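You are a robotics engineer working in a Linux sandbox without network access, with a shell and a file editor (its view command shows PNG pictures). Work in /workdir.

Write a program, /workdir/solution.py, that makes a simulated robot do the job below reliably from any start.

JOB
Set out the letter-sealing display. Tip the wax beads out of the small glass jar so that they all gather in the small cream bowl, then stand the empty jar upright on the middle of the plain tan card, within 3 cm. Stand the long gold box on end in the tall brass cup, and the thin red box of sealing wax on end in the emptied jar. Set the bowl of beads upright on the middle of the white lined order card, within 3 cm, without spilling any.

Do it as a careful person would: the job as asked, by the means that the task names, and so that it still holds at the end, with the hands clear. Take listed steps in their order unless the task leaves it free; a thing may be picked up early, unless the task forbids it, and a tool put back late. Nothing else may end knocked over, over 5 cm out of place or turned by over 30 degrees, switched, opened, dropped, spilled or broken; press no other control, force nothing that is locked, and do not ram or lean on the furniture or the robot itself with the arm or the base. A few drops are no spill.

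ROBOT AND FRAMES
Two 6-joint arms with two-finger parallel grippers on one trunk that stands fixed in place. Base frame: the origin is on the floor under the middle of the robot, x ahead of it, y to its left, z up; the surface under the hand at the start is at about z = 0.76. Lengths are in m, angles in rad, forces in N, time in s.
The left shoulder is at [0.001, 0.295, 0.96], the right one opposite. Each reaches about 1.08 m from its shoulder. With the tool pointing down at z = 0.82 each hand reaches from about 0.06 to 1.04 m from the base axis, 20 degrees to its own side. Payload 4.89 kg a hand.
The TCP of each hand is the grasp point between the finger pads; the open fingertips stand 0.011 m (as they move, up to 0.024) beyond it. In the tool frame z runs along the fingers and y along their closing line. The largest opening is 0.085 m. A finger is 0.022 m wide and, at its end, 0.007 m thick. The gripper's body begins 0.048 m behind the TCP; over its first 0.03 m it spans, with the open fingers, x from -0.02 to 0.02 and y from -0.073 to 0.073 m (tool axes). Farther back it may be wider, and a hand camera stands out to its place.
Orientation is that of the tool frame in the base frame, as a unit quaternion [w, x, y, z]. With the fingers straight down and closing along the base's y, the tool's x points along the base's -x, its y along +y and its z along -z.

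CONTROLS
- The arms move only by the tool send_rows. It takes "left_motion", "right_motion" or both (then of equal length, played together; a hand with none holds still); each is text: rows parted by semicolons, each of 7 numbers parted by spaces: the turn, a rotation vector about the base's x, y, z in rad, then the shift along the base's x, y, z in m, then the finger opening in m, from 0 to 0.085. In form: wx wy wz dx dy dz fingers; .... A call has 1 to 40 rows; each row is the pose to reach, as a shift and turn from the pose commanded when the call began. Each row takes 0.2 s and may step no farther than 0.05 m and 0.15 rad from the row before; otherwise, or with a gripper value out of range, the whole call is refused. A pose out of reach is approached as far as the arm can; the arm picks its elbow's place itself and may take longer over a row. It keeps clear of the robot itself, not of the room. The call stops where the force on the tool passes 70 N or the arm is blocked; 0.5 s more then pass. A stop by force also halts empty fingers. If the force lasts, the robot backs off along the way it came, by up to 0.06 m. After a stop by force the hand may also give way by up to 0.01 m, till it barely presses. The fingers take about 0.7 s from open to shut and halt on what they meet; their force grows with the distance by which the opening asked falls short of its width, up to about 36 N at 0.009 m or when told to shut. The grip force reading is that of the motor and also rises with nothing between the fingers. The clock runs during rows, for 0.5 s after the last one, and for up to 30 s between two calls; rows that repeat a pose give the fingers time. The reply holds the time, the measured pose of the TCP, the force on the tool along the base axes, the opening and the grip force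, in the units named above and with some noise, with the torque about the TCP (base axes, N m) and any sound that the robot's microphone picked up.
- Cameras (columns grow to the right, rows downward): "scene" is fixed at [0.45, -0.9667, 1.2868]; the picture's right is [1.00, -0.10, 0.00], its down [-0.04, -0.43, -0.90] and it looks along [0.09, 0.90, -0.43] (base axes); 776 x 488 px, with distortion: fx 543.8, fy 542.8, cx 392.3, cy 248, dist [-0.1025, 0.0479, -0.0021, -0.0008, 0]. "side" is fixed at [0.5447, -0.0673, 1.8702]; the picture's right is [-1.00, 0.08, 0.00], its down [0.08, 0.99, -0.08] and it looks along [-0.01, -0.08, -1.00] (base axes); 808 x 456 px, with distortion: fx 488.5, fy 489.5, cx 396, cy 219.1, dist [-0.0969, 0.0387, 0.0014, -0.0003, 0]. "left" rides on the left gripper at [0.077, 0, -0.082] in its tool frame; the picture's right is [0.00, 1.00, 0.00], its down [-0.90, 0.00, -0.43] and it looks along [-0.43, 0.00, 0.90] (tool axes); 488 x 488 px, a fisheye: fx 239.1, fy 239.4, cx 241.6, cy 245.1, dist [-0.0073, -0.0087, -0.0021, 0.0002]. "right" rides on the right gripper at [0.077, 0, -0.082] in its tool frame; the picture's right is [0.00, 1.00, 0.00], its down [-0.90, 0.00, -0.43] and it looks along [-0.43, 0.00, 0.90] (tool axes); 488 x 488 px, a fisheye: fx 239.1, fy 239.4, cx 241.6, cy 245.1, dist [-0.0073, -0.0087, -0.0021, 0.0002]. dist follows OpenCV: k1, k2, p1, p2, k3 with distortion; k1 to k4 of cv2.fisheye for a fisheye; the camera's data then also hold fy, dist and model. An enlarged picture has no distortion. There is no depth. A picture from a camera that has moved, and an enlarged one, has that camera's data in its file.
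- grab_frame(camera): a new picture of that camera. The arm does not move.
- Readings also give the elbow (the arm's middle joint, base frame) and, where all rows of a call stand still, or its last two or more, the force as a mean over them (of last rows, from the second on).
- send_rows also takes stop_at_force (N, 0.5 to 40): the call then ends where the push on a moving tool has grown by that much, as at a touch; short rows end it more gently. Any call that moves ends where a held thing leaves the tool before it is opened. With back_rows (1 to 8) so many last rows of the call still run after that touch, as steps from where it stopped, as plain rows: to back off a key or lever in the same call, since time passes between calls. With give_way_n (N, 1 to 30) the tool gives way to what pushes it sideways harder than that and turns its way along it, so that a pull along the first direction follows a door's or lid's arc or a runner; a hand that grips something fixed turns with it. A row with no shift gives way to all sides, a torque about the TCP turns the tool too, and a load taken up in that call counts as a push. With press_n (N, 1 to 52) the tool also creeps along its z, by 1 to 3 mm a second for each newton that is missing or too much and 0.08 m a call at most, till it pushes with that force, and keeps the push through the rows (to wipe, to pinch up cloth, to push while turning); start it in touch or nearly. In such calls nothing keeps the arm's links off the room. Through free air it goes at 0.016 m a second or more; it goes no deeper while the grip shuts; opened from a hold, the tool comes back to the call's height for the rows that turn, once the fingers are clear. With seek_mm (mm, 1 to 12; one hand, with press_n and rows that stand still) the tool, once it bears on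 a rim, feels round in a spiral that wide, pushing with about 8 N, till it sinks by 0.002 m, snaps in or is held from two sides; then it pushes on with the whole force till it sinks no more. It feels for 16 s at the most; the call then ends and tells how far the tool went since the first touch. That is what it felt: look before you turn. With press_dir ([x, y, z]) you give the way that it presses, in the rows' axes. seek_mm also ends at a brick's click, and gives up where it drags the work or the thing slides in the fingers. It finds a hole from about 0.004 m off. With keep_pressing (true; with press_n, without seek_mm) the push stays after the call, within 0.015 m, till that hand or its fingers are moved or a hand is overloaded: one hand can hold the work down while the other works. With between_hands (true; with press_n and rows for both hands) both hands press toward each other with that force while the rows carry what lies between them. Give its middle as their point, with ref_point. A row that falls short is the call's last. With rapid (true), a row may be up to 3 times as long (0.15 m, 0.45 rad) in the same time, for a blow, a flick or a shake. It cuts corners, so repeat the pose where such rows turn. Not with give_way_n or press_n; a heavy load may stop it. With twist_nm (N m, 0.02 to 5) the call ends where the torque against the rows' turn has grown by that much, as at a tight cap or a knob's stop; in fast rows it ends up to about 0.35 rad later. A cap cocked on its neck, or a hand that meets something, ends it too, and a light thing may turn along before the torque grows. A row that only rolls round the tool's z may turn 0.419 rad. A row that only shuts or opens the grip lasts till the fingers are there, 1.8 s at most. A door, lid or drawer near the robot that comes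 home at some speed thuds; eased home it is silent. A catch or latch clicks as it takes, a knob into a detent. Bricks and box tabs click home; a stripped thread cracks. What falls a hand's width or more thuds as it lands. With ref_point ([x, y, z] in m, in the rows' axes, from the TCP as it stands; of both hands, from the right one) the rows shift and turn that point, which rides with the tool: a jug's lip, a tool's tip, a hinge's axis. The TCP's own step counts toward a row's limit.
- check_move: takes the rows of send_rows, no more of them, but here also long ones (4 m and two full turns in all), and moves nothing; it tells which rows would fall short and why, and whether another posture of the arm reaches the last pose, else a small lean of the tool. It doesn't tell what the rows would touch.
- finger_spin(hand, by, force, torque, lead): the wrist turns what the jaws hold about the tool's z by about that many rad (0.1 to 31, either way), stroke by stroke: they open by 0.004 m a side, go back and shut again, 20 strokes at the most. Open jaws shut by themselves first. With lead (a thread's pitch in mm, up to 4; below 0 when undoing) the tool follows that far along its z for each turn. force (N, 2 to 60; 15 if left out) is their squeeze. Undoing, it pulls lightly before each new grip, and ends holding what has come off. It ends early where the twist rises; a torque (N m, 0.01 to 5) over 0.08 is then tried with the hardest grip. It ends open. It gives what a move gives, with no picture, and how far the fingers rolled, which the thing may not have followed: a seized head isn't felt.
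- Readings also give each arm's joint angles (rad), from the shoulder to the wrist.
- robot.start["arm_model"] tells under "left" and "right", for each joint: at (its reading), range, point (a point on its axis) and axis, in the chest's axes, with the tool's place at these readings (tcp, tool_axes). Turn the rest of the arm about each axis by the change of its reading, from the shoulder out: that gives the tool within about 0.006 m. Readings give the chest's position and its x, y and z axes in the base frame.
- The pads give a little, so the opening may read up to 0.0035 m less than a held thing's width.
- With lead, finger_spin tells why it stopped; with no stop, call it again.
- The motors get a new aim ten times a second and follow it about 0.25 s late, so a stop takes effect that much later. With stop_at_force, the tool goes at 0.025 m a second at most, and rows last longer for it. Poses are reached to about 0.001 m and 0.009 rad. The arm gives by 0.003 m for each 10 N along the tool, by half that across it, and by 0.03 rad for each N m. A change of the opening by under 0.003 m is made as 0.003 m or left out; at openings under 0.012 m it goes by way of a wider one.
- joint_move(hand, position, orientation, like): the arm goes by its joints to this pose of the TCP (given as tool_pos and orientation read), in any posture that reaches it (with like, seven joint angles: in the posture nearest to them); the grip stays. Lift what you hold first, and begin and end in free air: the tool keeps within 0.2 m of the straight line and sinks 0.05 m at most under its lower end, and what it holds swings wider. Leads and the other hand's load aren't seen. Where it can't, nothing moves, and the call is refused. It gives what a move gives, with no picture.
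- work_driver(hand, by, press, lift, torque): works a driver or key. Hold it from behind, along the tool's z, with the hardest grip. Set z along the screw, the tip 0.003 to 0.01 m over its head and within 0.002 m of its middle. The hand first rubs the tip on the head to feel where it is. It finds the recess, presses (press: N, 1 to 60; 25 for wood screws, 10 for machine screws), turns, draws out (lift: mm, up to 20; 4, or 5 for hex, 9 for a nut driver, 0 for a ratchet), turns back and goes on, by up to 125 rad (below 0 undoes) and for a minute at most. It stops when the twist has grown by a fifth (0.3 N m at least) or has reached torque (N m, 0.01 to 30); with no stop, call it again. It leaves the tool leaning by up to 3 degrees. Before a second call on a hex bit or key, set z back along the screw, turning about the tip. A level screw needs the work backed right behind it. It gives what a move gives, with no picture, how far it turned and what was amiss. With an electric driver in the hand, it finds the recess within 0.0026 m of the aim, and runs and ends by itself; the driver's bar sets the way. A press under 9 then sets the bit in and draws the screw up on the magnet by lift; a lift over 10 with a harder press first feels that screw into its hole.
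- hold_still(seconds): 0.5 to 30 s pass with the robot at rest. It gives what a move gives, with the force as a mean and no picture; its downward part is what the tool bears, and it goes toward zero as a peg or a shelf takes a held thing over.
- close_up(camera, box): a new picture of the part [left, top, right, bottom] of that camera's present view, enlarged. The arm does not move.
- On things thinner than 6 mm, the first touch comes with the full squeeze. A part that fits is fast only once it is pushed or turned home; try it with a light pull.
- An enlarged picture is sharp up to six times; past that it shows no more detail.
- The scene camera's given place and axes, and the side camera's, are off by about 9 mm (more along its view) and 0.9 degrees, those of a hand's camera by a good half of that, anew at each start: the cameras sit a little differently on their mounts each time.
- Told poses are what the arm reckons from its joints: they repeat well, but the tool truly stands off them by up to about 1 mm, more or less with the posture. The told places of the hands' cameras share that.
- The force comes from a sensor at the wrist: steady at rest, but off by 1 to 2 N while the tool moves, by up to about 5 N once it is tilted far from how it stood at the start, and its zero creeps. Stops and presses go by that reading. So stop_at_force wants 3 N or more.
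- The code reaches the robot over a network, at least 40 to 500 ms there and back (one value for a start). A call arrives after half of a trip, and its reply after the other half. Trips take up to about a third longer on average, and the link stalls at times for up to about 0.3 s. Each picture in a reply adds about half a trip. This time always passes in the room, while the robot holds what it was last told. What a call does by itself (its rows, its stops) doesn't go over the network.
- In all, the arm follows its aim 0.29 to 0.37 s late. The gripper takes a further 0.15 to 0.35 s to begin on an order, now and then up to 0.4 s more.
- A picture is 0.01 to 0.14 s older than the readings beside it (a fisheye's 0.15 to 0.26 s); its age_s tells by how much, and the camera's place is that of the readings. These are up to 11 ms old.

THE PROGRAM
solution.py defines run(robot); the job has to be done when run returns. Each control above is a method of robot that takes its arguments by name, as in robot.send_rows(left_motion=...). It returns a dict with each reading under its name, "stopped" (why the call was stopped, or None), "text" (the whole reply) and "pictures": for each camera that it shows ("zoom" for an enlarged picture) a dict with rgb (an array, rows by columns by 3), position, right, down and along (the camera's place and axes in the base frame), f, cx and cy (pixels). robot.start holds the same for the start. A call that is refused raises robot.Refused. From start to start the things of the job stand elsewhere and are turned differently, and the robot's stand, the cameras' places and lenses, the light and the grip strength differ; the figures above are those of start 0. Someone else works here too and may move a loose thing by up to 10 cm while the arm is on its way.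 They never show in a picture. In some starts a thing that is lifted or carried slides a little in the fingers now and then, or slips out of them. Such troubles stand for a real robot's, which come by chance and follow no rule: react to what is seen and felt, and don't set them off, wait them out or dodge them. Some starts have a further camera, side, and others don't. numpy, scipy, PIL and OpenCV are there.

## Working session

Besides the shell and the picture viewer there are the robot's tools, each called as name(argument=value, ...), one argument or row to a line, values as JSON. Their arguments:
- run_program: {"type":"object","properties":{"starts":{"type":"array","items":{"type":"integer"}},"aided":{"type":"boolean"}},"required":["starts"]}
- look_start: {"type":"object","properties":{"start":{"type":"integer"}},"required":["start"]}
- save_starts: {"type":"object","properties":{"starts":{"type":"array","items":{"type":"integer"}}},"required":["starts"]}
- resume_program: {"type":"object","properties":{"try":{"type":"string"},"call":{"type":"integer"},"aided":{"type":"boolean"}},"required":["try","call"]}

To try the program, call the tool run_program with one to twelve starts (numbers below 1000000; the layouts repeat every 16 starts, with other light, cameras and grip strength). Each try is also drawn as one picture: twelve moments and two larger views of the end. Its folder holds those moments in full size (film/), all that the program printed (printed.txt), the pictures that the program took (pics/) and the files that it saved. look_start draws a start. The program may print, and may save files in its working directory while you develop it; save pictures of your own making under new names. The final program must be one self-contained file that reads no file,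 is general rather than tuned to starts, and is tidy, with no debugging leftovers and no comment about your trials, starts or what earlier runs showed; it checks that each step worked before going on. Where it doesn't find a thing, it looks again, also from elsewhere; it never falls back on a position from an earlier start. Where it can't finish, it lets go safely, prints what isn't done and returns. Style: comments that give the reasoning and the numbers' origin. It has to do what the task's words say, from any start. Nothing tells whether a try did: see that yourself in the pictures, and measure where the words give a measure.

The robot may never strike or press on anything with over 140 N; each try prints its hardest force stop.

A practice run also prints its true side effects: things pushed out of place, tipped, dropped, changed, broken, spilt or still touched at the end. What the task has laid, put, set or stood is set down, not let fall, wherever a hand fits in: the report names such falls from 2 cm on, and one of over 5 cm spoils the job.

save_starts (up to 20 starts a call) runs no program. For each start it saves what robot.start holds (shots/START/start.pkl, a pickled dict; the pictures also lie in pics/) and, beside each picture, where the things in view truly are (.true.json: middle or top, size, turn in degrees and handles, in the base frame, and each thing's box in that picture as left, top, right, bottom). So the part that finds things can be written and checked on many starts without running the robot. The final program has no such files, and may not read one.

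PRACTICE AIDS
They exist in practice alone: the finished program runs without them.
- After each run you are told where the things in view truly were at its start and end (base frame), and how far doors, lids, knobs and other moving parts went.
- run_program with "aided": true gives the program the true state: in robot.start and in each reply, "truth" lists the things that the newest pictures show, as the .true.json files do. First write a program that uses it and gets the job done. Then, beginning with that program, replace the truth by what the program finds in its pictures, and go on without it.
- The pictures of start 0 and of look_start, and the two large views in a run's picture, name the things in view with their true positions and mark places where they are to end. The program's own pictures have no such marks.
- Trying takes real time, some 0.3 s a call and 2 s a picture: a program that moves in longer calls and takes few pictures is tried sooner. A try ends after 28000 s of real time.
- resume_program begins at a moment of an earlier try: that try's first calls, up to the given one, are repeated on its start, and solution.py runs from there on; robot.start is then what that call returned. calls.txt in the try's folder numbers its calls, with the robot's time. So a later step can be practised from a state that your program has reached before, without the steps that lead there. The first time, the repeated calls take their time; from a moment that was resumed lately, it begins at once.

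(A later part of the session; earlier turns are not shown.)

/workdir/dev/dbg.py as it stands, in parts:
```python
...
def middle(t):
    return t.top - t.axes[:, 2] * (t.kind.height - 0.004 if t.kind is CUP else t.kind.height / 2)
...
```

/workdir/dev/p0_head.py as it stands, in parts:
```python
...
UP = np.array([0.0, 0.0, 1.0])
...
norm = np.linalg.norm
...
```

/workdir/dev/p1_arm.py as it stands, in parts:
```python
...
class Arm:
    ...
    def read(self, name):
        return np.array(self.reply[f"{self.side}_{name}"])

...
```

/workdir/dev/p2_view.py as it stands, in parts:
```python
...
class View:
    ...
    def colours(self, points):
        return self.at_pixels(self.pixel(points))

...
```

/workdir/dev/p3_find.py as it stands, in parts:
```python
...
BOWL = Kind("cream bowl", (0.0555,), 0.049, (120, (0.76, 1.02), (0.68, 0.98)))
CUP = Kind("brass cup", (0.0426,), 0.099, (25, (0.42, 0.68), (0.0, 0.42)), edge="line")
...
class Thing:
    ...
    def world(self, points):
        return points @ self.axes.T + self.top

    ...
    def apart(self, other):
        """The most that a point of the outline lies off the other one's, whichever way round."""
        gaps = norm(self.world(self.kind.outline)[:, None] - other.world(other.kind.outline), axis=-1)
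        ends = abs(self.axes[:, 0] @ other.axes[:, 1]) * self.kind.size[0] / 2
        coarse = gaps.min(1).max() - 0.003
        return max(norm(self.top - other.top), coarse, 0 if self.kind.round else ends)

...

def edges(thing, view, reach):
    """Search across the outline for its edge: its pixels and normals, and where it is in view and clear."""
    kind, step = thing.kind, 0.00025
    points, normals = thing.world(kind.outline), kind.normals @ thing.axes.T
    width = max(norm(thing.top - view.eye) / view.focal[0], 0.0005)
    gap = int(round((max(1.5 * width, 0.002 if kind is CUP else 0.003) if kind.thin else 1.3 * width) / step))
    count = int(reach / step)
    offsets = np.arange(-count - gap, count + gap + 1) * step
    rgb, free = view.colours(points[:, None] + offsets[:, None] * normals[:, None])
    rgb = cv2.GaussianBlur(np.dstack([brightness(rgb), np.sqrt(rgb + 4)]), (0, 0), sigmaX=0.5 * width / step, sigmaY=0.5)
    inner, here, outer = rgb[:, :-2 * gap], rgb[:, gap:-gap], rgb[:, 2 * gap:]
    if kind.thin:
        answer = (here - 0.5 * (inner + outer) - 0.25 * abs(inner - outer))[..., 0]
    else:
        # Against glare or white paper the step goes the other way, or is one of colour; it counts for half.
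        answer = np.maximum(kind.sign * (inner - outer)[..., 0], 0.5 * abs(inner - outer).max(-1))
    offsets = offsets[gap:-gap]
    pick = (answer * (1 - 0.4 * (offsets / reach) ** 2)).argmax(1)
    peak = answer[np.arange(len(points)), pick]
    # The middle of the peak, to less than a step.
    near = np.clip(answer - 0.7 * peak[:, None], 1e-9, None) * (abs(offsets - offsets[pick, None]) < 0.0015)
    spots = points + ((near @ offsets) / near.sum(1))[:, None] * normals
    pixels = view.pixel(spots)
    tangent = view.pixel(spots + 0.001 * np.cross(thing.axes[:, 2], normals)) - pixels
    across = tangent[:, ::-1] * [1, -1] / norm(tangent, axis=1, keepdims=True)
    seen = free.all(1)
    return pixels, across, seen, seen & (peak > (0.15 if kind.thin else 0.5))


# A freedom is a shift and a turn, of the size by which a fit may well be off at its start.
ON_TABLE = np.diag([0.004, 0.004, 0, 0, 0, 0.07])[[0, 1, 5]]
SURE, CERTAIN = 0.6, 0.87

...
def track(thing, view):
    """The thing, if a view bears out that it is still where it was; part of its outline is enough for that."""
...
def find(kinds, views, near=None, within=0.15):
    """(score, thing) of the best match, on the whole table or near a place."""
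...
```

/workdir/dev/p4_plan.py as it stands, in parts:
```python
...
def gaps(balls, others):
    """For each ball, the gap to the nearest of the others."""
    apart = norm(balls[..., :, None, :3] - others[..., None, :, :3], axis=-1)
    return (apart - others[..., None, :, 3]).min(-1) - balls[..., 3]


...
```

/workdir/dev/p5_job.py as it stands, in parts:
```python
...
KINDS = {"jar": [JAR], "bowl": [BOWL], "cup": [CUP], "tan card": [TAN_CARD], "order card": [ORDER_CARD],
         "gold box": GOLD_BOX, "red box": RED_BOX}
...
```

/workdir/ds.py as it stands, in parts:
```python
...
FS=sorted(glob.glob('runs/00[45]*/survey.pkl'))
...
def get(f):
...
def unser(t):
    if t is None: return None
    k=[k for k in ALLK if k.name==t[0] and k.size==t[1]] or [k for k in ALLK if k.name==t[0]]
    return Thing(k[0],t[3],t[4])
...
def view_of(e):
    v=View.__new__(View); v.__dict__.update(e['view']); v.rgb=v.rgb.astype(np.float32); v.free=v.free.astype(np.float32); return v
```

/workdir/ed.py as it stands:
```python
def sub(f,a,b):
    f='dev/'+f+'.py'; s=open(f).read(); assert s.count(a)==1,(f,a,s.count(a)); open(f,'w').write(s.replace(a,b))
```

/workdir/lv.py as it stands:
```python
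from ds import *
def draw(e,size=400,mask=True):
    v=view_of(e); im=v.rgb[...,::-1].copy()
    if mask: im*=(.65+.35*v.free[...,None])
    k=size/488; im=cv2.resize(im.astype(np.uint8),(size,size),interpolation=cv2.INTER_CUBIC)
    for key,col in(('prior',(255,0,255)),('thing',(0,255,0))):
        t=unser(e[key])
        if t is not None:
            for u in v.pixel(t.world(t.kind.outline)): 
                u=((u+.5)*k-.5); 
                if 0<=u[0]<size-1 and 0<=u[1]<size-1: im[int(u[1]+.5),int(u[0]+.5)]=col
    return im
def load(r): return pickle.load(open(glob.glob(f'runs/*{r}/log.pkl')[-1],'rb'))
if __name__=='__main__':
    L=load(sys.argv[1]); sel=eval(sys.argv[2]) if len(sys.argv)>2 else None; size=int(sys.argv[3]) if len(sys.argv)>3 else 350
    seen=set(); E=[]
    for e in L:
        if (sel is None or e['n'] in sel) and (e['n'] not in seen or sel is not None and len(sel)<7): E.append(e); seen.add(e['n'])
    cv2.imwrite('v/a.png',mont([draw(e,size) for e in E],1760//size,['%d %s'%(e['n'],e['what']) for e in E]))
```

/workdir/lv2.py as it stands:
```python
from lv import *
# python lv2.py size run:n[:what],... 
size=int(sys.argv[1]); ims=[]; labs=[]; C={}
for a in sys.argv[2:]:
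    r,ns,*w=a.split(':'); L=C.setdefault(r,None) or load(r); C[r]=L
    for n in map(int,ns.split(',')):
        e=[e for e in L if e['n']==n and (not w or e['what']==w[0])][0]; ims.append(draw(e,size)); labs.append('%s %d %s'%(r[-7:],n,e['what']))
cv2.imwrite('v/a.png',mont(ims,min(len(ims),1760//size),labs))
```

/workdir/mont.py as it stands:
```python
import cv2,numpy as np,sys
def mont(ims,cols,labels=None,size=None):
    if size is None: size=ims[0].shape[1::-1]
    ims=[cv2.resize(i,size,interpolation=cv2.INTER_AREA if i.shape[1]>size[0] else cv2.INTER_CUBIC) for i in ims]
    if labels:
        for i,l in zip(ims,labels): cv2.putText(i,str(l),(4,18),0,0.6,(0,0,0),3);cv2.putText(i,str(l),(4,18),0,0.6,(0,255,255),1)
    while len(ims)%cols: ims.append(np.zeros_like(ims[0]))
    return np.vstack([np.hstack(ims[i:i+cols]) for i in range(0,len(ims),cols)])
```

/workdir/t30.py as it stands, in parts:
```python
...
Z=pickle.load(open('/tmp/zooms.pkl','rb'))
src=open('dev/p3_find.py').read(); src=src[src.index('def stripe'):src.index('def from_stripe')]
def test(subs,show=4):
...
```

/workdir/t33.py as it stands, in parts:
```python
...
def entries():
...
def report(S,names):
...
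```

```bash
cd /workdir && cat > t34.py <<'E'
from t33 import *
import t33
S=entries()
src=open('dev/p3_find.py').read(); src=src[src.index('def edges'):src.index('# A freedom')]
old='''        answer = (here - 0.5 * (inner + outer) - 0.25 * abs(inner - outer))[..., 0]
'''
for k in (0.1,0.2,0.4):
    s=src.replace(old,old+'''        if kind is CUP: answer = np.maximum(answer, %s * (np.roll(here, -3, 1) - np.roll(here, 3, 1))[..., 0] * (outer > here)[..., 0])
'''%k)
    import ds; exec(s,ds.__dict__); print(k); report(S,['cup'])
for k in (0.1,0.2):
    s=src.replace(old,old+'''        if kind is CUP: answer = np.maximum(answer, %s * (outer - inner)[..., 0])
'''%k)
    exec(s,ds.__dict__); print(k); report(S,['cup'])
E
OMP_NUM_THREADS=1 python t34.py; python lv2.py 440 017_start96:127:spot 017_start97:142:spot 025_start137:178:spot 020_start123:105:spot
```

```text
0.1
cup 195 hit pct 1/5/25/50 [0.76 0.8  0.91 0.95] err mean/p95 1.21 2.36 decoy p95/max [0.39 0.44]
    139#191 0.72(seen 0.68 slant 1.2); 139#198 0.74(seen 0.68 slant 1.2); 139#133 0.76(seen 0.70 slant 1.2); t96#127 0.76(seen 0.88 slant 1.5); t97#142 0.77(seen 1.00 slant 1.5); 139#140 0.78(seen 0.70 slant 1.2); 136#136 0.78(seen 1.00 slant 1.5)
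0.2
cup 194 hit pct 1/5/25/50 [0.84 0.86 0.94 0.97] err mean/p95 1.20 2.47 decoy p95/max [0.45 0.55]
    t96#127 0.77(seen 0.88 slant 1.5); t97#142 0.83(seen 1.00 slant 1.5); 118#115 0.84(seen 0.70 slant 1.2); 135#136 0.84(seen 0.99 slant 1.5); t98#139 0.84(seen 1.00 slant 1.7); 134#114 0.85(seen 0.70 slant 1.1); 124#139 0.85(seen 1.00 slant 1.5)
0.4
cup 194 hit pct 1/5/25/50 [0.83 0.87 0.94 0.97] err mean/p95 1.20 2.57 decoy p95/max [0.52 0.71]
    t96#127 0.77(seen 0.85 slant 1.5); t98#139 0.81(seen 1.00 slant 1.7); t97#142 0.83(seen 1.00 slant 1.5); 118#115 0.84(seen 0.70 slant 1.2); 135#136 0.84(seen 0.99 slant 1.5); 124#139 0.84(seen 1.00 slant 1.5); 134#114 0.85(seen 0.70 slant 1.1)
0.1
cup 194 hit pct 1/5/25/50 [0.81 0.85 0.92 0.97] err mean/p95 1.18 2.38 decoy p95/max [0.41 0.45]
    100#154 0.76(seen 0.70 slant 1.4); t96#127 0.77(seen 0.88 slant 1.5); t97#142 0.81(seen 1.00 slant 1.5); 139#191 0.83(seen 0.68 slant 1.2); 139#198 0.83(seen 0.68 slant 1.2); 135#136 0.83(seen 0.99 slant 1.5); t98#139 0.83(seen 1.00 slant 1.7)
0.2
cup 194 hit pct 1/5/25/50 [0.83 0.87 0.94 0.98] err mean/p95 1.19 2.46 decoy p95/max [0.44 0.51]
    t96#127 0.75(seen 0.84 slant 1.5); t97#142 0.81(seen 1.00 slant 1.5); 135#136 0.83(seen 0.99 slant 1.5); 124#139 0.83(seen 1.00 slant 1.5); t98#139 0.83(seen 1.00 slant 1.7); 118#115 0.84(seen 0.70 slant 1.2); 134#114 0.85(seen 0.70 slant 1.1)
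```

View /workdir/v/a.png

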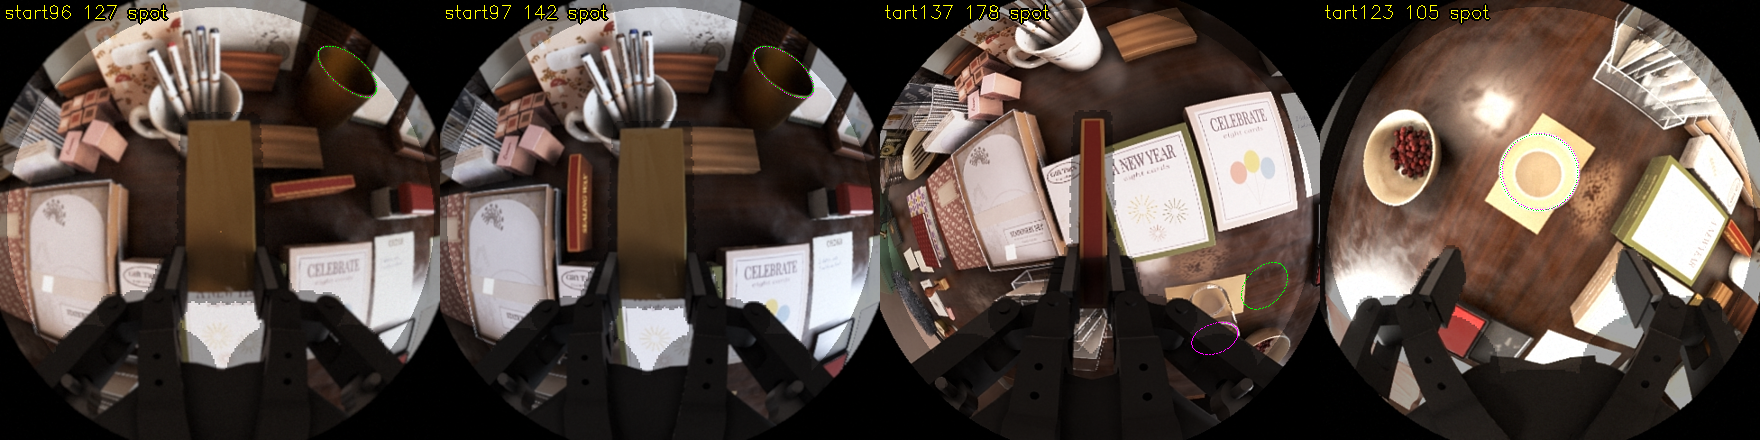

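```bash
cd /workdir && cat > t34.py <<'E'
from t33 import *
import ds
S=entries()
src=open('dev/p3_find.py').read(); src=src[src.index('def edges'):src.index('# A freedom')]
old='''        answer = (here - 0.5 * (inner + outer) - 0.25 * abs(inner - outer))[..., 0]
'''
cup='''        if kind is CUP: answer = np.maximum(answer, 0.2 * (outer - inner)[..., 0])
'''
for new in ('.max(-1)','[..., 3]','[..., [0,3]].mean(-1)'):
    exec(src.replace(old,old.replace('[..., 0]',new)+cup),ds.__dict__); print(new); report(S,['jar','cup'])
E
OMP_NUM_THREADS=1 python t34.py
```

```text
.max(-1)
jar 270 hit pct 1/5/25/50 [0.77 0.9  1.   1.  ] err mean/p95 1.18 2.46 decoy p95/max [0.52 0.64]
    137#178 0.60(seen 0.44 slant 1.2); 117#260 0.74(seen 0.73 slant 2.2); 125#179 0.74(seen 0.49 slant 1.3); 117#267 0.79(seen 0.73 slant 2.2); 118#165 0.81(seen 0.32 slant 1.1); 121#182 0.82(seen 0.34 slant 1.2); 135#200 0.82(seen 1.00 slant 1.7)
cup 194 hit pct 1/5/25/50 [0.89 0.92 0.97 0.99] err mean/p95 1.18 2.41 decoy p95/max [0.59 0.66]
    t96#127 0.83(seen 0.88 slant 1.5); t99#131 0.88(seen 0.42 slant 1.1); 117#144 0.89(seen 0.77 slant 0.7); 139#191 0.91(seen 0.68 slant 1.2); 133#143 0.91(seen 0.69 slant 0.8); 130#142 0.91(seen 0.72 slant 0.7); t97#154 0.91(seen 0.72 slant 1.5)
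[..., 3]
jar 270 hit pct 1/5/25/50 [0.75 0.9  1.   1.  ] err mean/p95 1.18 2.46 decoy p95/max [0.47 0.62]
    137#178 0.58(seen 0.45 slant 1.2); 117#260 0.74(seen 0.73 slant 2.2); 125#179 0.74(seen 0.49 slant 1.3); 121#182 0.76(seen 0.34 slant 1.2); 117#267 0.77(seen 0.73 slant 2.2); 118#165 0.77(seen 0.32 slant 1.1); 135#200 0.81(seen 1.00 slant 1.7)
cup 194 hit pct 1/5/25/50 [0.88 0.91 0.97 0.98] err mean/p95 1.19 2.38 decoy p95/max [0.56 0.63]
    t96#127 0.85(seen 0.88 slant 1.5); t99#131 0.85(seen 0.42 slant 1.1); 110#143 0.89(seen 0.73 slant 1.4); 117#144 0.89(seen 0.77 slant 0.7); 139#191 0.89(seen 0.68 slant 1.2); 130#142 0.90(seen 0.72 slant 0.7); t97#154 0.90(seen 0.72 slant 1.5)
[..., [0,3]].mean(-1)
jar 270 hit pct 1/5/25/50 [0.75 0.9  1.   1.  ] err mean/p95 1.18 2.43 decoy p95/max [0.48 0.56]
    137#178 0.56(seen 0.45 slant 1.2); 125#179 0.74(seen 0.48 slant 1.3); 118#165 0.75(seen 0.33 slant 1.1); 117#260 0.76(seen 0.73 slant 2.2); 121#182 0.76(seen 0.34 slant 1.2); 117#267 0.77(seen 0.73 slant 2.2); 135#200 0.80(seen 1.00 slant 1.7)
cup 194 hit pct 1/5/25/50 [0.88 0.9  0.96 0.98] err mean/p95 1.18 2.40 decoy p95/max [0.48 0.56]
    t96#127 0.79(seen 0.88 slant 1.5); t99#131 0.88(seen 0.42 slant 1.1); 118#115 0.88(seen 0.70 slant 1.2); 130#142 0.88(seen 0.72 slant 0.7); 135#136 0.88(seen 0.99 slant 1.5); 132#142 0.89(seen 0.66 slant 0.8); 117#144 0.89(seen 0.77 slant 0.7)
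```

```bash
cd /workdir && cat > /tmp/e.py <<'E'
from ed import sub
sub('p3_find','''        answer = (here - 0.5 * (inner + outer) - 0.25 * abs(inner - outer))[..., 0]
''','''        # Over a glaring card a glass rim only stands out in blue; against white paper the cup's is just a step.
        answer = (here - 0.5 * (inner + outer) - 0.25 * abs(inner - outer))[..., [0, 3]].mean(-1)
        if kind is CUP:
            answer = np.maximum(answer, 0.2 * (outer - inner)[..., 0])
''')
sub('p5_job','''        if score < (SURE if last.kind.round else CERTAIN):
            return None
        moved = thing.apart(last) if thing.kind is last.kind else np.inf
''','''        moved = thing.apart(last) if thing.kind is last.kind else np.inf
        # Even a poor match is no chance when the best of a whole search lies just where the thing was.
        if score < (0.3 if moved < 0.004 else SURE if last.kind.round else CERTAIN):
            return None
''')
E
python /tmp/e.py; cat > t35.py <<'E'
from t33 import *
S=entries()
for e in S:
    if 'box' not in e['name'] and 'card' not in e['name']: continue
    p=unser(e['prior'])
    if norm((middle(p)-e['true'])[:2])>.004: continue
    v=view_of(e); out=[]
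    for d in (-.03,-.02,-.012,.012,.02,.03):
        q=p.moved(d*p.axes[:,0]); t=track(q,v)
        if t is not None and t.apart(p)>.005: out.append((d,round(track.last[0],2),round(track.last[1],2)))
    e['out']=out
for n in ('gold box','red box','tan card','order card'):
    E=[e for e in S if e['name']==n and 'out' in e]; print(n,len(E),sum(bool(e['out']) for e in E),[e['out'] for e in E if e['out']][:3])
E
cat > t36.py <<'E'
from ds import *
for f in FS[int(sys.argv[1])::2]:
    vs,T=get(f); out=[]
    for n in ('jar','cup'):
        s,t=find(KINDS[n],vs); other=max([a for a,b in find.all if norm(b.top-t.top)>.02],default=0)
        out.append('%s %.2f/%.2f'%(n,s,other))
    print(f[5:-11],*out,flush=True)
E
export OMP_NUM_THREADS=1; python t36.py 0 & python t35.py; python t36.py 1; wait
```

```text
004_start0 jar 1.00/0.54 cup 1.00/0.15
004_start3 jar 1.00/0.53 cup 1.00/0.16
005_start11 jar 1.00/0.67 cup 0.98/0.17
005_start14 jar 1.00/0.35 cup 1.00/0.12
005_start17 jar 1.00/0.70 cup 0.95/0.18
005_start5 jar 1.00/0.45 cup 1.00/0.08
005_start7 jar 1.00/0.40 cup 1.00/0.17
gold box 95 74 [[(-0.012, np.float64(1.0), np.float64(0.73)), (0.012, np.float64(1.0), np.float64(0.72))], [(-0.02, np.float64(1.0), np.float64(0.74))], [(-0.02, np.float64(1.0), np.float64(0.71)), (-0.012, np.float64(1.0), np.float64(0.76)), (0.012, np.float64(1.0), np.float64(0.77))]]
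red box 156 141 [[(-0.012, np.float64(1.0), np.float64(0.79)), (0.012, np.float64(1.0), np.float64(0.82)), (0.02, np.float64(1.0), np.float64(0.74)), (0.03, np.float64(1.0), np.float64(0.74))], [(-0.012, np.float64(1.0), np.float64(0.79)), (0.012, np.float64(1.0), np.float64(0.71))], [(-0.03, np.float64(1.0), np.float64(0.79)), (-0.012, np.float64(1.0), np.float64(0.76)), (0.012, np.float64(1.0), np.float64(0.88)), (0.02, np.float64(1.0), np.float64(0.79)), (0.03, np.float64(1.0), np.float64(0.71))]]
tan card 164 10 [[(0.012, np.float64(1.0), np.float64(0.81))], [(-0.012, np.float64(1.0), np.float64(1.0))], [(0.012, np.float64(1.0), np.float64(0.81))]]
order card 157 87 [[(-0.02, np.float64(0.51), np.float64(0.8)), (-0.012, np.float64(0.48), np.float64(0.87))], [(-0.02, np.float64(0.59), np.float64(0.81)), (-0.012, np.float64(0.59), np.float64(0.72))], [(-0.02, np.float64(0.47), np.float64(0.83)), (-0.012, np.float64(0.46), np.float64(0.83))]]
004_start2 jar 1.00/0.40 cup 1.00/0.16
005_start10 jar 1.00/0.46 cup 1.00/0.13
005_start13 jar 1.00/0.40 cup 1.00/0.15
005_start15 jar 1.00/0.43 cup 1.00/0.13
005_start4 jar 1.00/0.67 cup 0.98/0.16
005_start6 jar 1.00/0.43 cup 1.00/0.08
005_start9 jar 1.00/0.62 cup 0.98/0.16
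```

```bash
cd /workdir && cat > /tmp/e.py <<'E'
from ed import sub
sub('p3_find','''    if seen.mean() > 0.3 and hit.sum() > 0.7 * seen.sum() and fitted.apart(thing) < 0.007:
        return fitted
    return None
''','''    # The long sides of a box would still fit if it had been moved along them; its ends would not.
    sides = [] if thing.kind.round else shares(thing.kind, seen, hit)
    fits = seen.mean() > 0.3 and hit.sum() > 0.7 * seen.sum() and min(sides, default=1) > 0.4
    return fitted if fits and fitted.apart(thing) < 0.007 else None
''')
sub('p3_find','''def rated(thing, view):''','''def shares(kind, seen, hit):
    """For each side or quarter of an outline that is in view, how much of it lies on an edge."""
    quarters = [kind.sides == k for k in range(4) if seen[kind.sides == k].sum() >= 4]
    return [hit[quarter].sum() / seen[quarter].sum() for quarter in quarters]


def rated(thing, view):''')
sub('p3_find','''    quarters = [kind.sides == k for k in range(4) if seen[kind.sides == k].sum() >= 4]
    shares = [hit[quarter].sum() / seen[quarter].sum() for quarter in quarters]
    inside, free = view.colours(thing.world(kind.inside))
    if len(shares) < 3 or free.sum() < 20:
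        return 0.0, thing
    score = (0.6 * np.mean(shares) + 0.4 * min(shares)) * (0.7 + 0.1 * (len(shares) - 1))
''','''    sides = shares(kind, seen, hit)
    inside, free = view.colours(thing.world(kind.inside))
    if len(sides) < 3 or free.sum() < 20:
        return 0.0, thing
    score = (0.6 * np.mean(sides) + 0.4 * min(sides)) * (0.6 + 0.1 * len(sides))
''')
sub('p3_find','''shares = (0.78, 0.84, 0.9) if self.round else (0.15, 0.3, 0.45, 0.6, 0.72)
        self.inside = np.array([self.outline * share for share in shares])''','''scales = (0.78, 0.84, 0.9) if self.round else (0.15, 0.3, 0.45, 0.6, 0.72)
        self.inside = np.array([self.outline * scale for scale in scales])''')
sub('p3_find','''            shares = np.sqrt(1 - (depths / 0.056) ** 2) if kind is BOWL else np.ones(len(depths))
            points = np.vstack([ring * share - depth * UP for depth, share in zip(depths, shares)])''','''            scales = np.sqrt(1 - (depths / 0.056) ** 2) if kind is BOWL else np.ones(len(depths))
            points = np.vstack([ring * scale - depth * UP for depth, scale in zip(depths, scales)])''')
E
python /tmp/e.py; cat >> t35.py <<'E'
for n in ('gold box','red box','tan card','order card'):
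    E=[e for e in S if e['name']==n and 'out' in e]; old=new=0; miss=[]
    for e in E:
        t=track(unser(e['prior']),view_of(e)); o=track.last[0]>.3 and track.last[1]>.7; old+=o; new+=t is not None
        if o and t is None: miss.append('%s#%d'%(e['run'][-3:],e['n']))
    print(n,'true accepted old/new',old,new,miss)
E
cat > t36.py <<'E'
from ds import *
for f in [f for f in FS if f.split('start')[1].split('/')[0] in ('11','17','4','9')]:
    vs,T=get(f); s,t=find(KINDS['jar'],vs)
    print(f[5:-11],t.top,[(round(a,2),b.top[:2].round(3)) for a,b in find.all if norm(b.top-t.top)>.02][:3],flush=True)
E
export OMP_NUM_THREADS=1; python t36.py & python t35.py | cut -c1-300; wait
```

```text
005_start11 [ 0.3848 -0.3448  0.845 ] [(np.float64(0.67), array([0.667, 0.439])), (np.float64(0.47), array([ 0.996, -0.304])), (np.float64(0.46), array([ 0.998, -0.306]))]
005_start17 [ 0.3715 -0.2097  0.845 ] [(np.float64(0.7), array([0.669, 0.457])), (np.float64(0.37), array([ 0.82 , -0.131])), (np.float64(0.35), array([ 0.817, -0.133]))]
005_start4 [ 0.3304 -0.2137  0.845 ] [(np.float64(0.67), array([0.667, 0.458])), (np.float64(0.31), array([ 0.969, -0.226])), (np.float64(0.21), array([ 0.669, -0.445]))]
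005_start9 [ 0.3905 -0.201   0.845 ] [(np.float64(0.62), array([0.71 , 0.458])), (np.float64(0.4), array([ 0.858, -0.133])), (np.float64(0.39), array([ 0.853, -0.131]))]
gold box 95 6 [[(0.012, np.float64(1.0), np.float64(0.83))], [(0.012, np.float64(1.0), np.float64(0.85))], [(0.012, np.float64(1.0), np.float64(0.8))]]
red box 156 2 [[(0.012, np.float64(0.59), np.float64(1.0))], [(0.012, np.float64(0.54), np.float64(1.0)), (0.02, np.float64(0.54), np.float64(1.0))]]
tan card 164 4 [[(-0.012, np.float64(1.0), np.float64(1.0))], [(-0.012, np.float64(1.0), np.float64(1.0))], [(0.012, np.float64(0.7), np.float64(0.97))]]
order card 157 63 [[(-0.012, np.float64(0.48), np.float64(0.87))], [(-0.02, np.float64(0.59), np.float64(0.81))], [(-0.02, np.float64(0.47), np.float64(0.83)), (-0.012, np.float64(0.46), np.float64(0.83))]]
gold box true accepted old/new 95 95 []
red box true accepted old/new 151 151 []
tan card true accepted old/new 128 125 ['117#91', '118#94', '118#97']
order card true accepted old/new 97 90 ['106#200', 't98#219', 't99#200', '124#216', '131#196', '132#218', '136#213']
```

```bash
cd /workdir && cat > t37.py <<'E'
from t33 import *
S=entries(); part=int(sys.argv[1]); sc={}
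for e in S[part::2]:
    p=unser(e['prior']); v=view_of(e); name=e['name']; s=v.eye-p.top; slant=norm(s[:2])/s[2]
    t,score=track(p,v),1.0; true_there=norm((middle(p)-e['true'])[:2])<.005; seen=track.last[0]
    if t is not None and p.kind.round and slant<.3: sc.setdefault(name,[]).append(rated(t,v)[0])
    if t is None: score,t=find(KINDS[name],[v],p.top)
    moved=t.apart(p) if t.kind is p.kind else np.inf
    ok=score>=(0.3 if moved<.004 else SURE if p.kind.round else CERTAIN); err=1000*norm((middle(t)-e['true'])[:2])
    if ok and err>6: print('FALSE',e['run'],e['n'],name,'s%.2f err %.0f'%(score,err))
    elif not ok and err>10 and score>.45: print('near ',e['run'],e['n'],name,'s%.2f err %.0f'%(score,err))
    elif not ok and seen>.6: print('none ',e['run'],e['n'],name,'s%.2f err %.0f seen %.2f slant %.1f'%(score,err,seen,slant),true_there)
for n,x in sc.items(): print(n,len(x),np.sort(x)[:8].round(2))
E
export OMP_NUM_THREADS=1; python t37.py 0 > /tmp/a & python t37.py 1; wait; cat /tmp/a
```

```text
none  017_start100 164 cup s0.06 err 202 seen 1.00 slant 0.4 False
none  017_start100 170 cup s0.11 err 90 seen 0.72 slant 0.9 False
none  020_start123 116 gold box s0.41 err 1 seen 1.00 slant 0.1 False
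bowl 35 [0.77 0.79 0.79 0.81 0.84 0.86 0.86 0.86]
jar 56 [0.97 0.98 1.   1.   1.   1.   1.   1.  ]
cup 1 [1.]
none  017_start100 167 cup s0.06 err 183 seen 1.00 slant 0.3 False
FALSE 020_start117 236 red box s1.00 err 6
near  020_start118 190 jar s0.52 err 150
near  020_start127 163 jar s0.45 err 95
bowl 22 [0.82 0.82 0.84 0.85 0.88 0.88 0.89 0.91]
jar 56 [0.84 1.   1.   1.   1.   1.   1.   1.  ]
cup 1 [1.]
```

```bash
cd /workdir && sed -i 's/SURE, CERTAIN = 0.6, 0.87/SURE, CERTAIN = 0.72, 0.87/' dev/p3_find.py && grep -A6 '^#116' runs/020_start123/log.txt | cut -c1-120; grep -h seek runs/01[7]*/log.txt runs/02*/log.txt | grep -v 'tilt 41' | cut -c1-110 | head -30; python lv2.py 580 020_start123:116:spot 020_start123:$(grep seek runs/020_start123/log.txt | head -1 | cut -d' ' -f1 | tr -d '#'):seek 020_start118:190:spot
```

```text
#116 t238 spot gold box [0.8135 0.018  0.7755] err[-0.5 -1.0 0.5] tilt 0 s0.41
#116 t238 TROUBLE the gold box isn't where it was
#120 t244 seek gold box [0.8139 0.0177 0.7755] err[-0.1 -1.3 0.5] tilt 0 s0.96
#120 t244 grasp gold box cost 1.66 right head -93 lean 12 open 0.052 [0.8157 0.0477 0.7927]
#125 t261 spot gold box [0.8125 0.0181 0.7755] err[-1.5 -0.9 0.5] tilt 0 s1.00
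#125 t261 spot cup [0.8065 0.0252 0.764 ] err[-167.5 102.2 0.0] tilt None s0.00
#125 t261 spot red box [0.8124 0.1204 0.783 ] err[0.4 -1.6 0.0] tilt 0 s1.00
#128 t265 spot gold box [0.813  0.018  0.7755] err[-1.0 -1.0 0.5] tilt 0 s1.00
#173 t354 seek cup [1.0063 0.0602 0.764 ] err[154.3 132.2 -39.0] tilt 90 s0.06
#176 t357 seek cup [0.9051 0.1497 0.764 ] err[53.1 221.7 -39.0] tilt 90 s0.10
#179 t362 seek cup [0.9074 0.152  0.764 ] err[55.4 224.0 -39.0] tilt 90 s0.13
#182 t366 seek cup [0.9074 0.152  0.764 ] err[55.4 224.0 -39.0] tilt 90 s0.13
#185 t370 seek cup [0.9072 0.1514 0.764 ] err[17.2 249.4 -39.0] tilt None s0.12
#188 t374 seek cup [0.9072 0.1514 0.764 ] err[55.2 223.4 -39.0] tilt 90 s0.12
#191 t380 seek cup [0.9067 0.1503 0.764 ] err[16.7 248.3 -39.0] tilt None s0.11
#194 t386 seek cup [0.9067 0.1503 0.764 ] err[16.7 248.3 -39.0] tilt None s0.11
#198 t395 seek cup [0.9067 0.1503 0.764 ] err[16.7 248.3 -39.0] tilt None s0.11
#202 t404 seek cup [0.9067 0.1503 0.764 ] err[16.7 248.3 -39.0] tilt None s0.11
#205 t409 seek cup [0.9067 0.1503 0.764 ] err[16.7 248.3 -39.0] tilt None s0.11
#208 t415 seek cup [0.9067 0.1503 0.764 ] err[16.7 248.3 -39.0] tilt None s0.11
#211 t422 seek cup [0.9067 0.1503 0.764 ] err[54.7 222.3 -39.0] tilt 90 s0.11
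#214 t427 seek cup [0.9067 0.1503 0.764 ] err[54.7 222.3 -39.0] tilt 90 s0.11
#218 t440 seek cup [0.9067 0.1503 0.764 ] err[16.7 248.3 -39.0] tilt None s0.11
#221 t446 seek cup [0.9081 0.1497 0.764 ] err[56.1 221.7 -39.0] tilt 90 s0.07
#224 t450 seek cup [0.9081 0.1492 0.764 ] err[56.1 221.2 -39.0] tilt 90 s0.08
#227 t453 seek cup [0.9081 0.1493 0.764 ] err[56.1 221.3 -39.0] tilt 90 s0.08
#230 t457 seek cup [0.9081 0.1493 0.764 ] err[56.1 221.3 -39.0] tilt 90 s0.08
#233 t462 seek cup [0.9087 0.1509 0.764 ] err[56.7 222.9 -39.0] tilt 90 s0.08
#236 t466 seek cup [0.9087 0.1509 0.764 ] err[56.7 222.9 -39.0] tilt 90 s0.08
#240 t477 seek cup [ 0.3696 -0.1542  0.764 ] err[-520.4 -56.2 -39.0] tilt None s0.12
#243 t482 seek cup [0.9087 0.1509 0.764 ] err[18.7 248.9 -39.0] tilt None s0.08
#246 t487 seek cup [0.9087 0.1509 0.764 ] err[18.7 248.9 -39.0] tilt None s0.08
#249 t494 seek cup [0.9087 0.1509 0.764 ] err[18.7 248.9 -39.0] tilt None s0.08
#252 t499 seek cup [0.6622 0.0016 0.764 ] err[-227.8 99.6 -39.0] tilt None s0.09
#255 t504 seek cup [0.6622 0.0016 0.764 ] err[-227.8 99.6 -39.0] tilt None s0.09
#258 t511 seek cup [0.6622 0.0016 0.764 ] err[-227.8 99.6 -39.0] tilt None s0.09
#261 t516 seek cup [0.9087 0.1509 0.764 ] err[56.7 222.9 -39.0] tilt 90 s0.08
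#265 t529 seek cup [0.9082 0.1517 0.764 ] err[18.2 249.7 -39.0] tilt None s0.08
```

View /workdir/v/a.png

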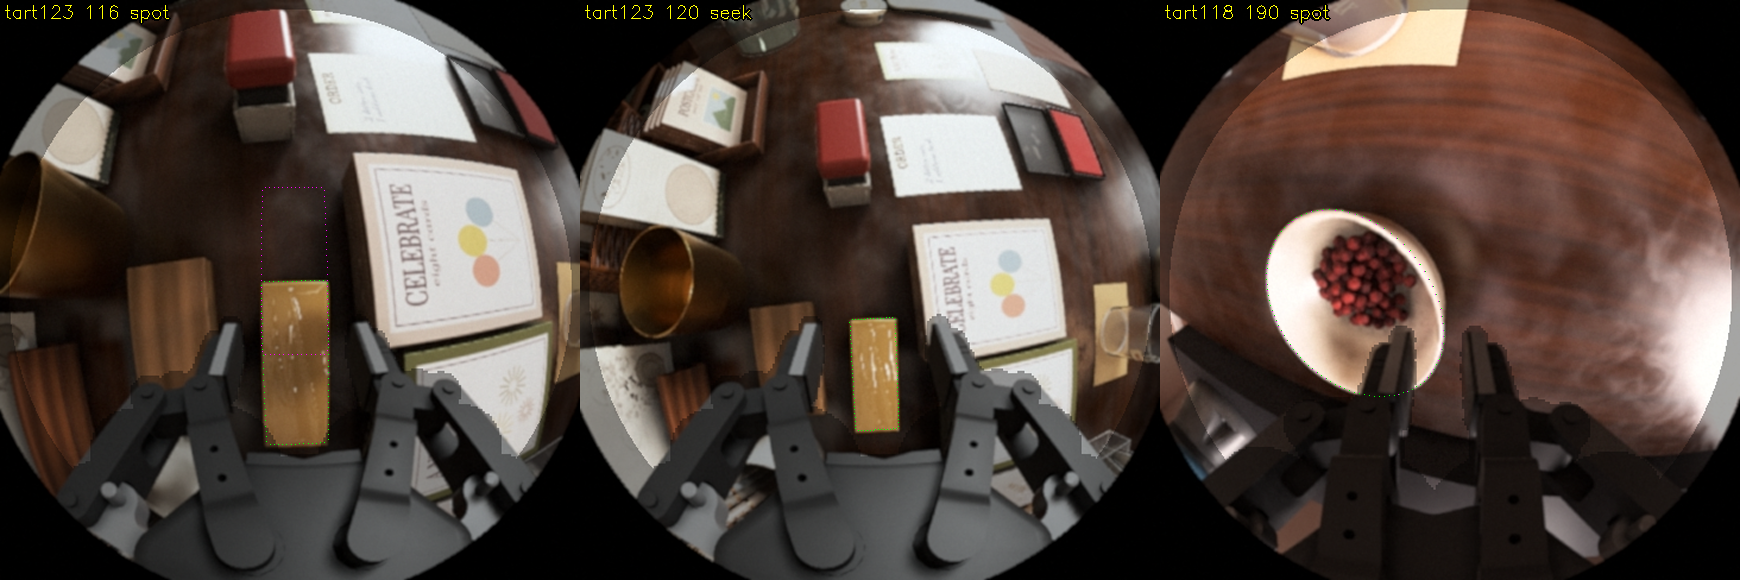

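```bash
cd /workdir && ls && cat build.py && wc -l dev/*.py && cp -r dev bak/07 && python build.py && wc -l solution.py
```

```text
bak
build.py
cal_test.py
camlib.py
dev
dev_v1
ds.py
ed.py
lv.py
lv2.py
m1.py
m2.py
m3.py
mont.py
pics
runs
shots
solution.py
start0
t1.py
t10.py
t11.py
t12.py
t13.py
t14.py
t15.py
t16.py
t17.py
t18.py
t19.py
t2.py
t20.py
t21.py
t22.py
t23.py
t24.py
t25.py
t26.py
t27.py
t28.py
t29.py
t3.py
t30.py
t31.py
t32.py
t33.py
t34.py
t35.py
t36.py
t37.py
t4.py
t5.py
t6.py
t7.py
t8.py
t9.py
truth.py
v
xb.sh
import re,sys
s=''.join(open(f'dev/{f}.py').read() for f in ['p0_head','p2_view','p3_find','p1_arm','p4_plan','p5_job'])
if 'final' in sys.argv: s=re.sub(r' *#DBG\n.*?#END\n','',s,flags=re.S)
else: s+=open('dev/dbg.py').read()
open('solution.py','w').write(s); compile(s,'solution.py','exec'); print(s.count('\n'),'lines')
    37 dev/base0.py
    55 dev/dbg.py
    19 dev/e1.py
    30 dev/e2.py
    20 dev/e3.py
    39 dev/e4.py
    31 dev/e5.py
    42 dev/p0_head.py
   157 dev/p1_arm.py
   243 dev/p2_view.py
   394 dev/p3_find.py
   219 dev/p4_plan.py
   602 dev/p5_job.py
    33 dev/resume.py
     4 dev/x1.py
     9 dev/x2.py
  1934 total
1712 lines
1712 solution.py
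```

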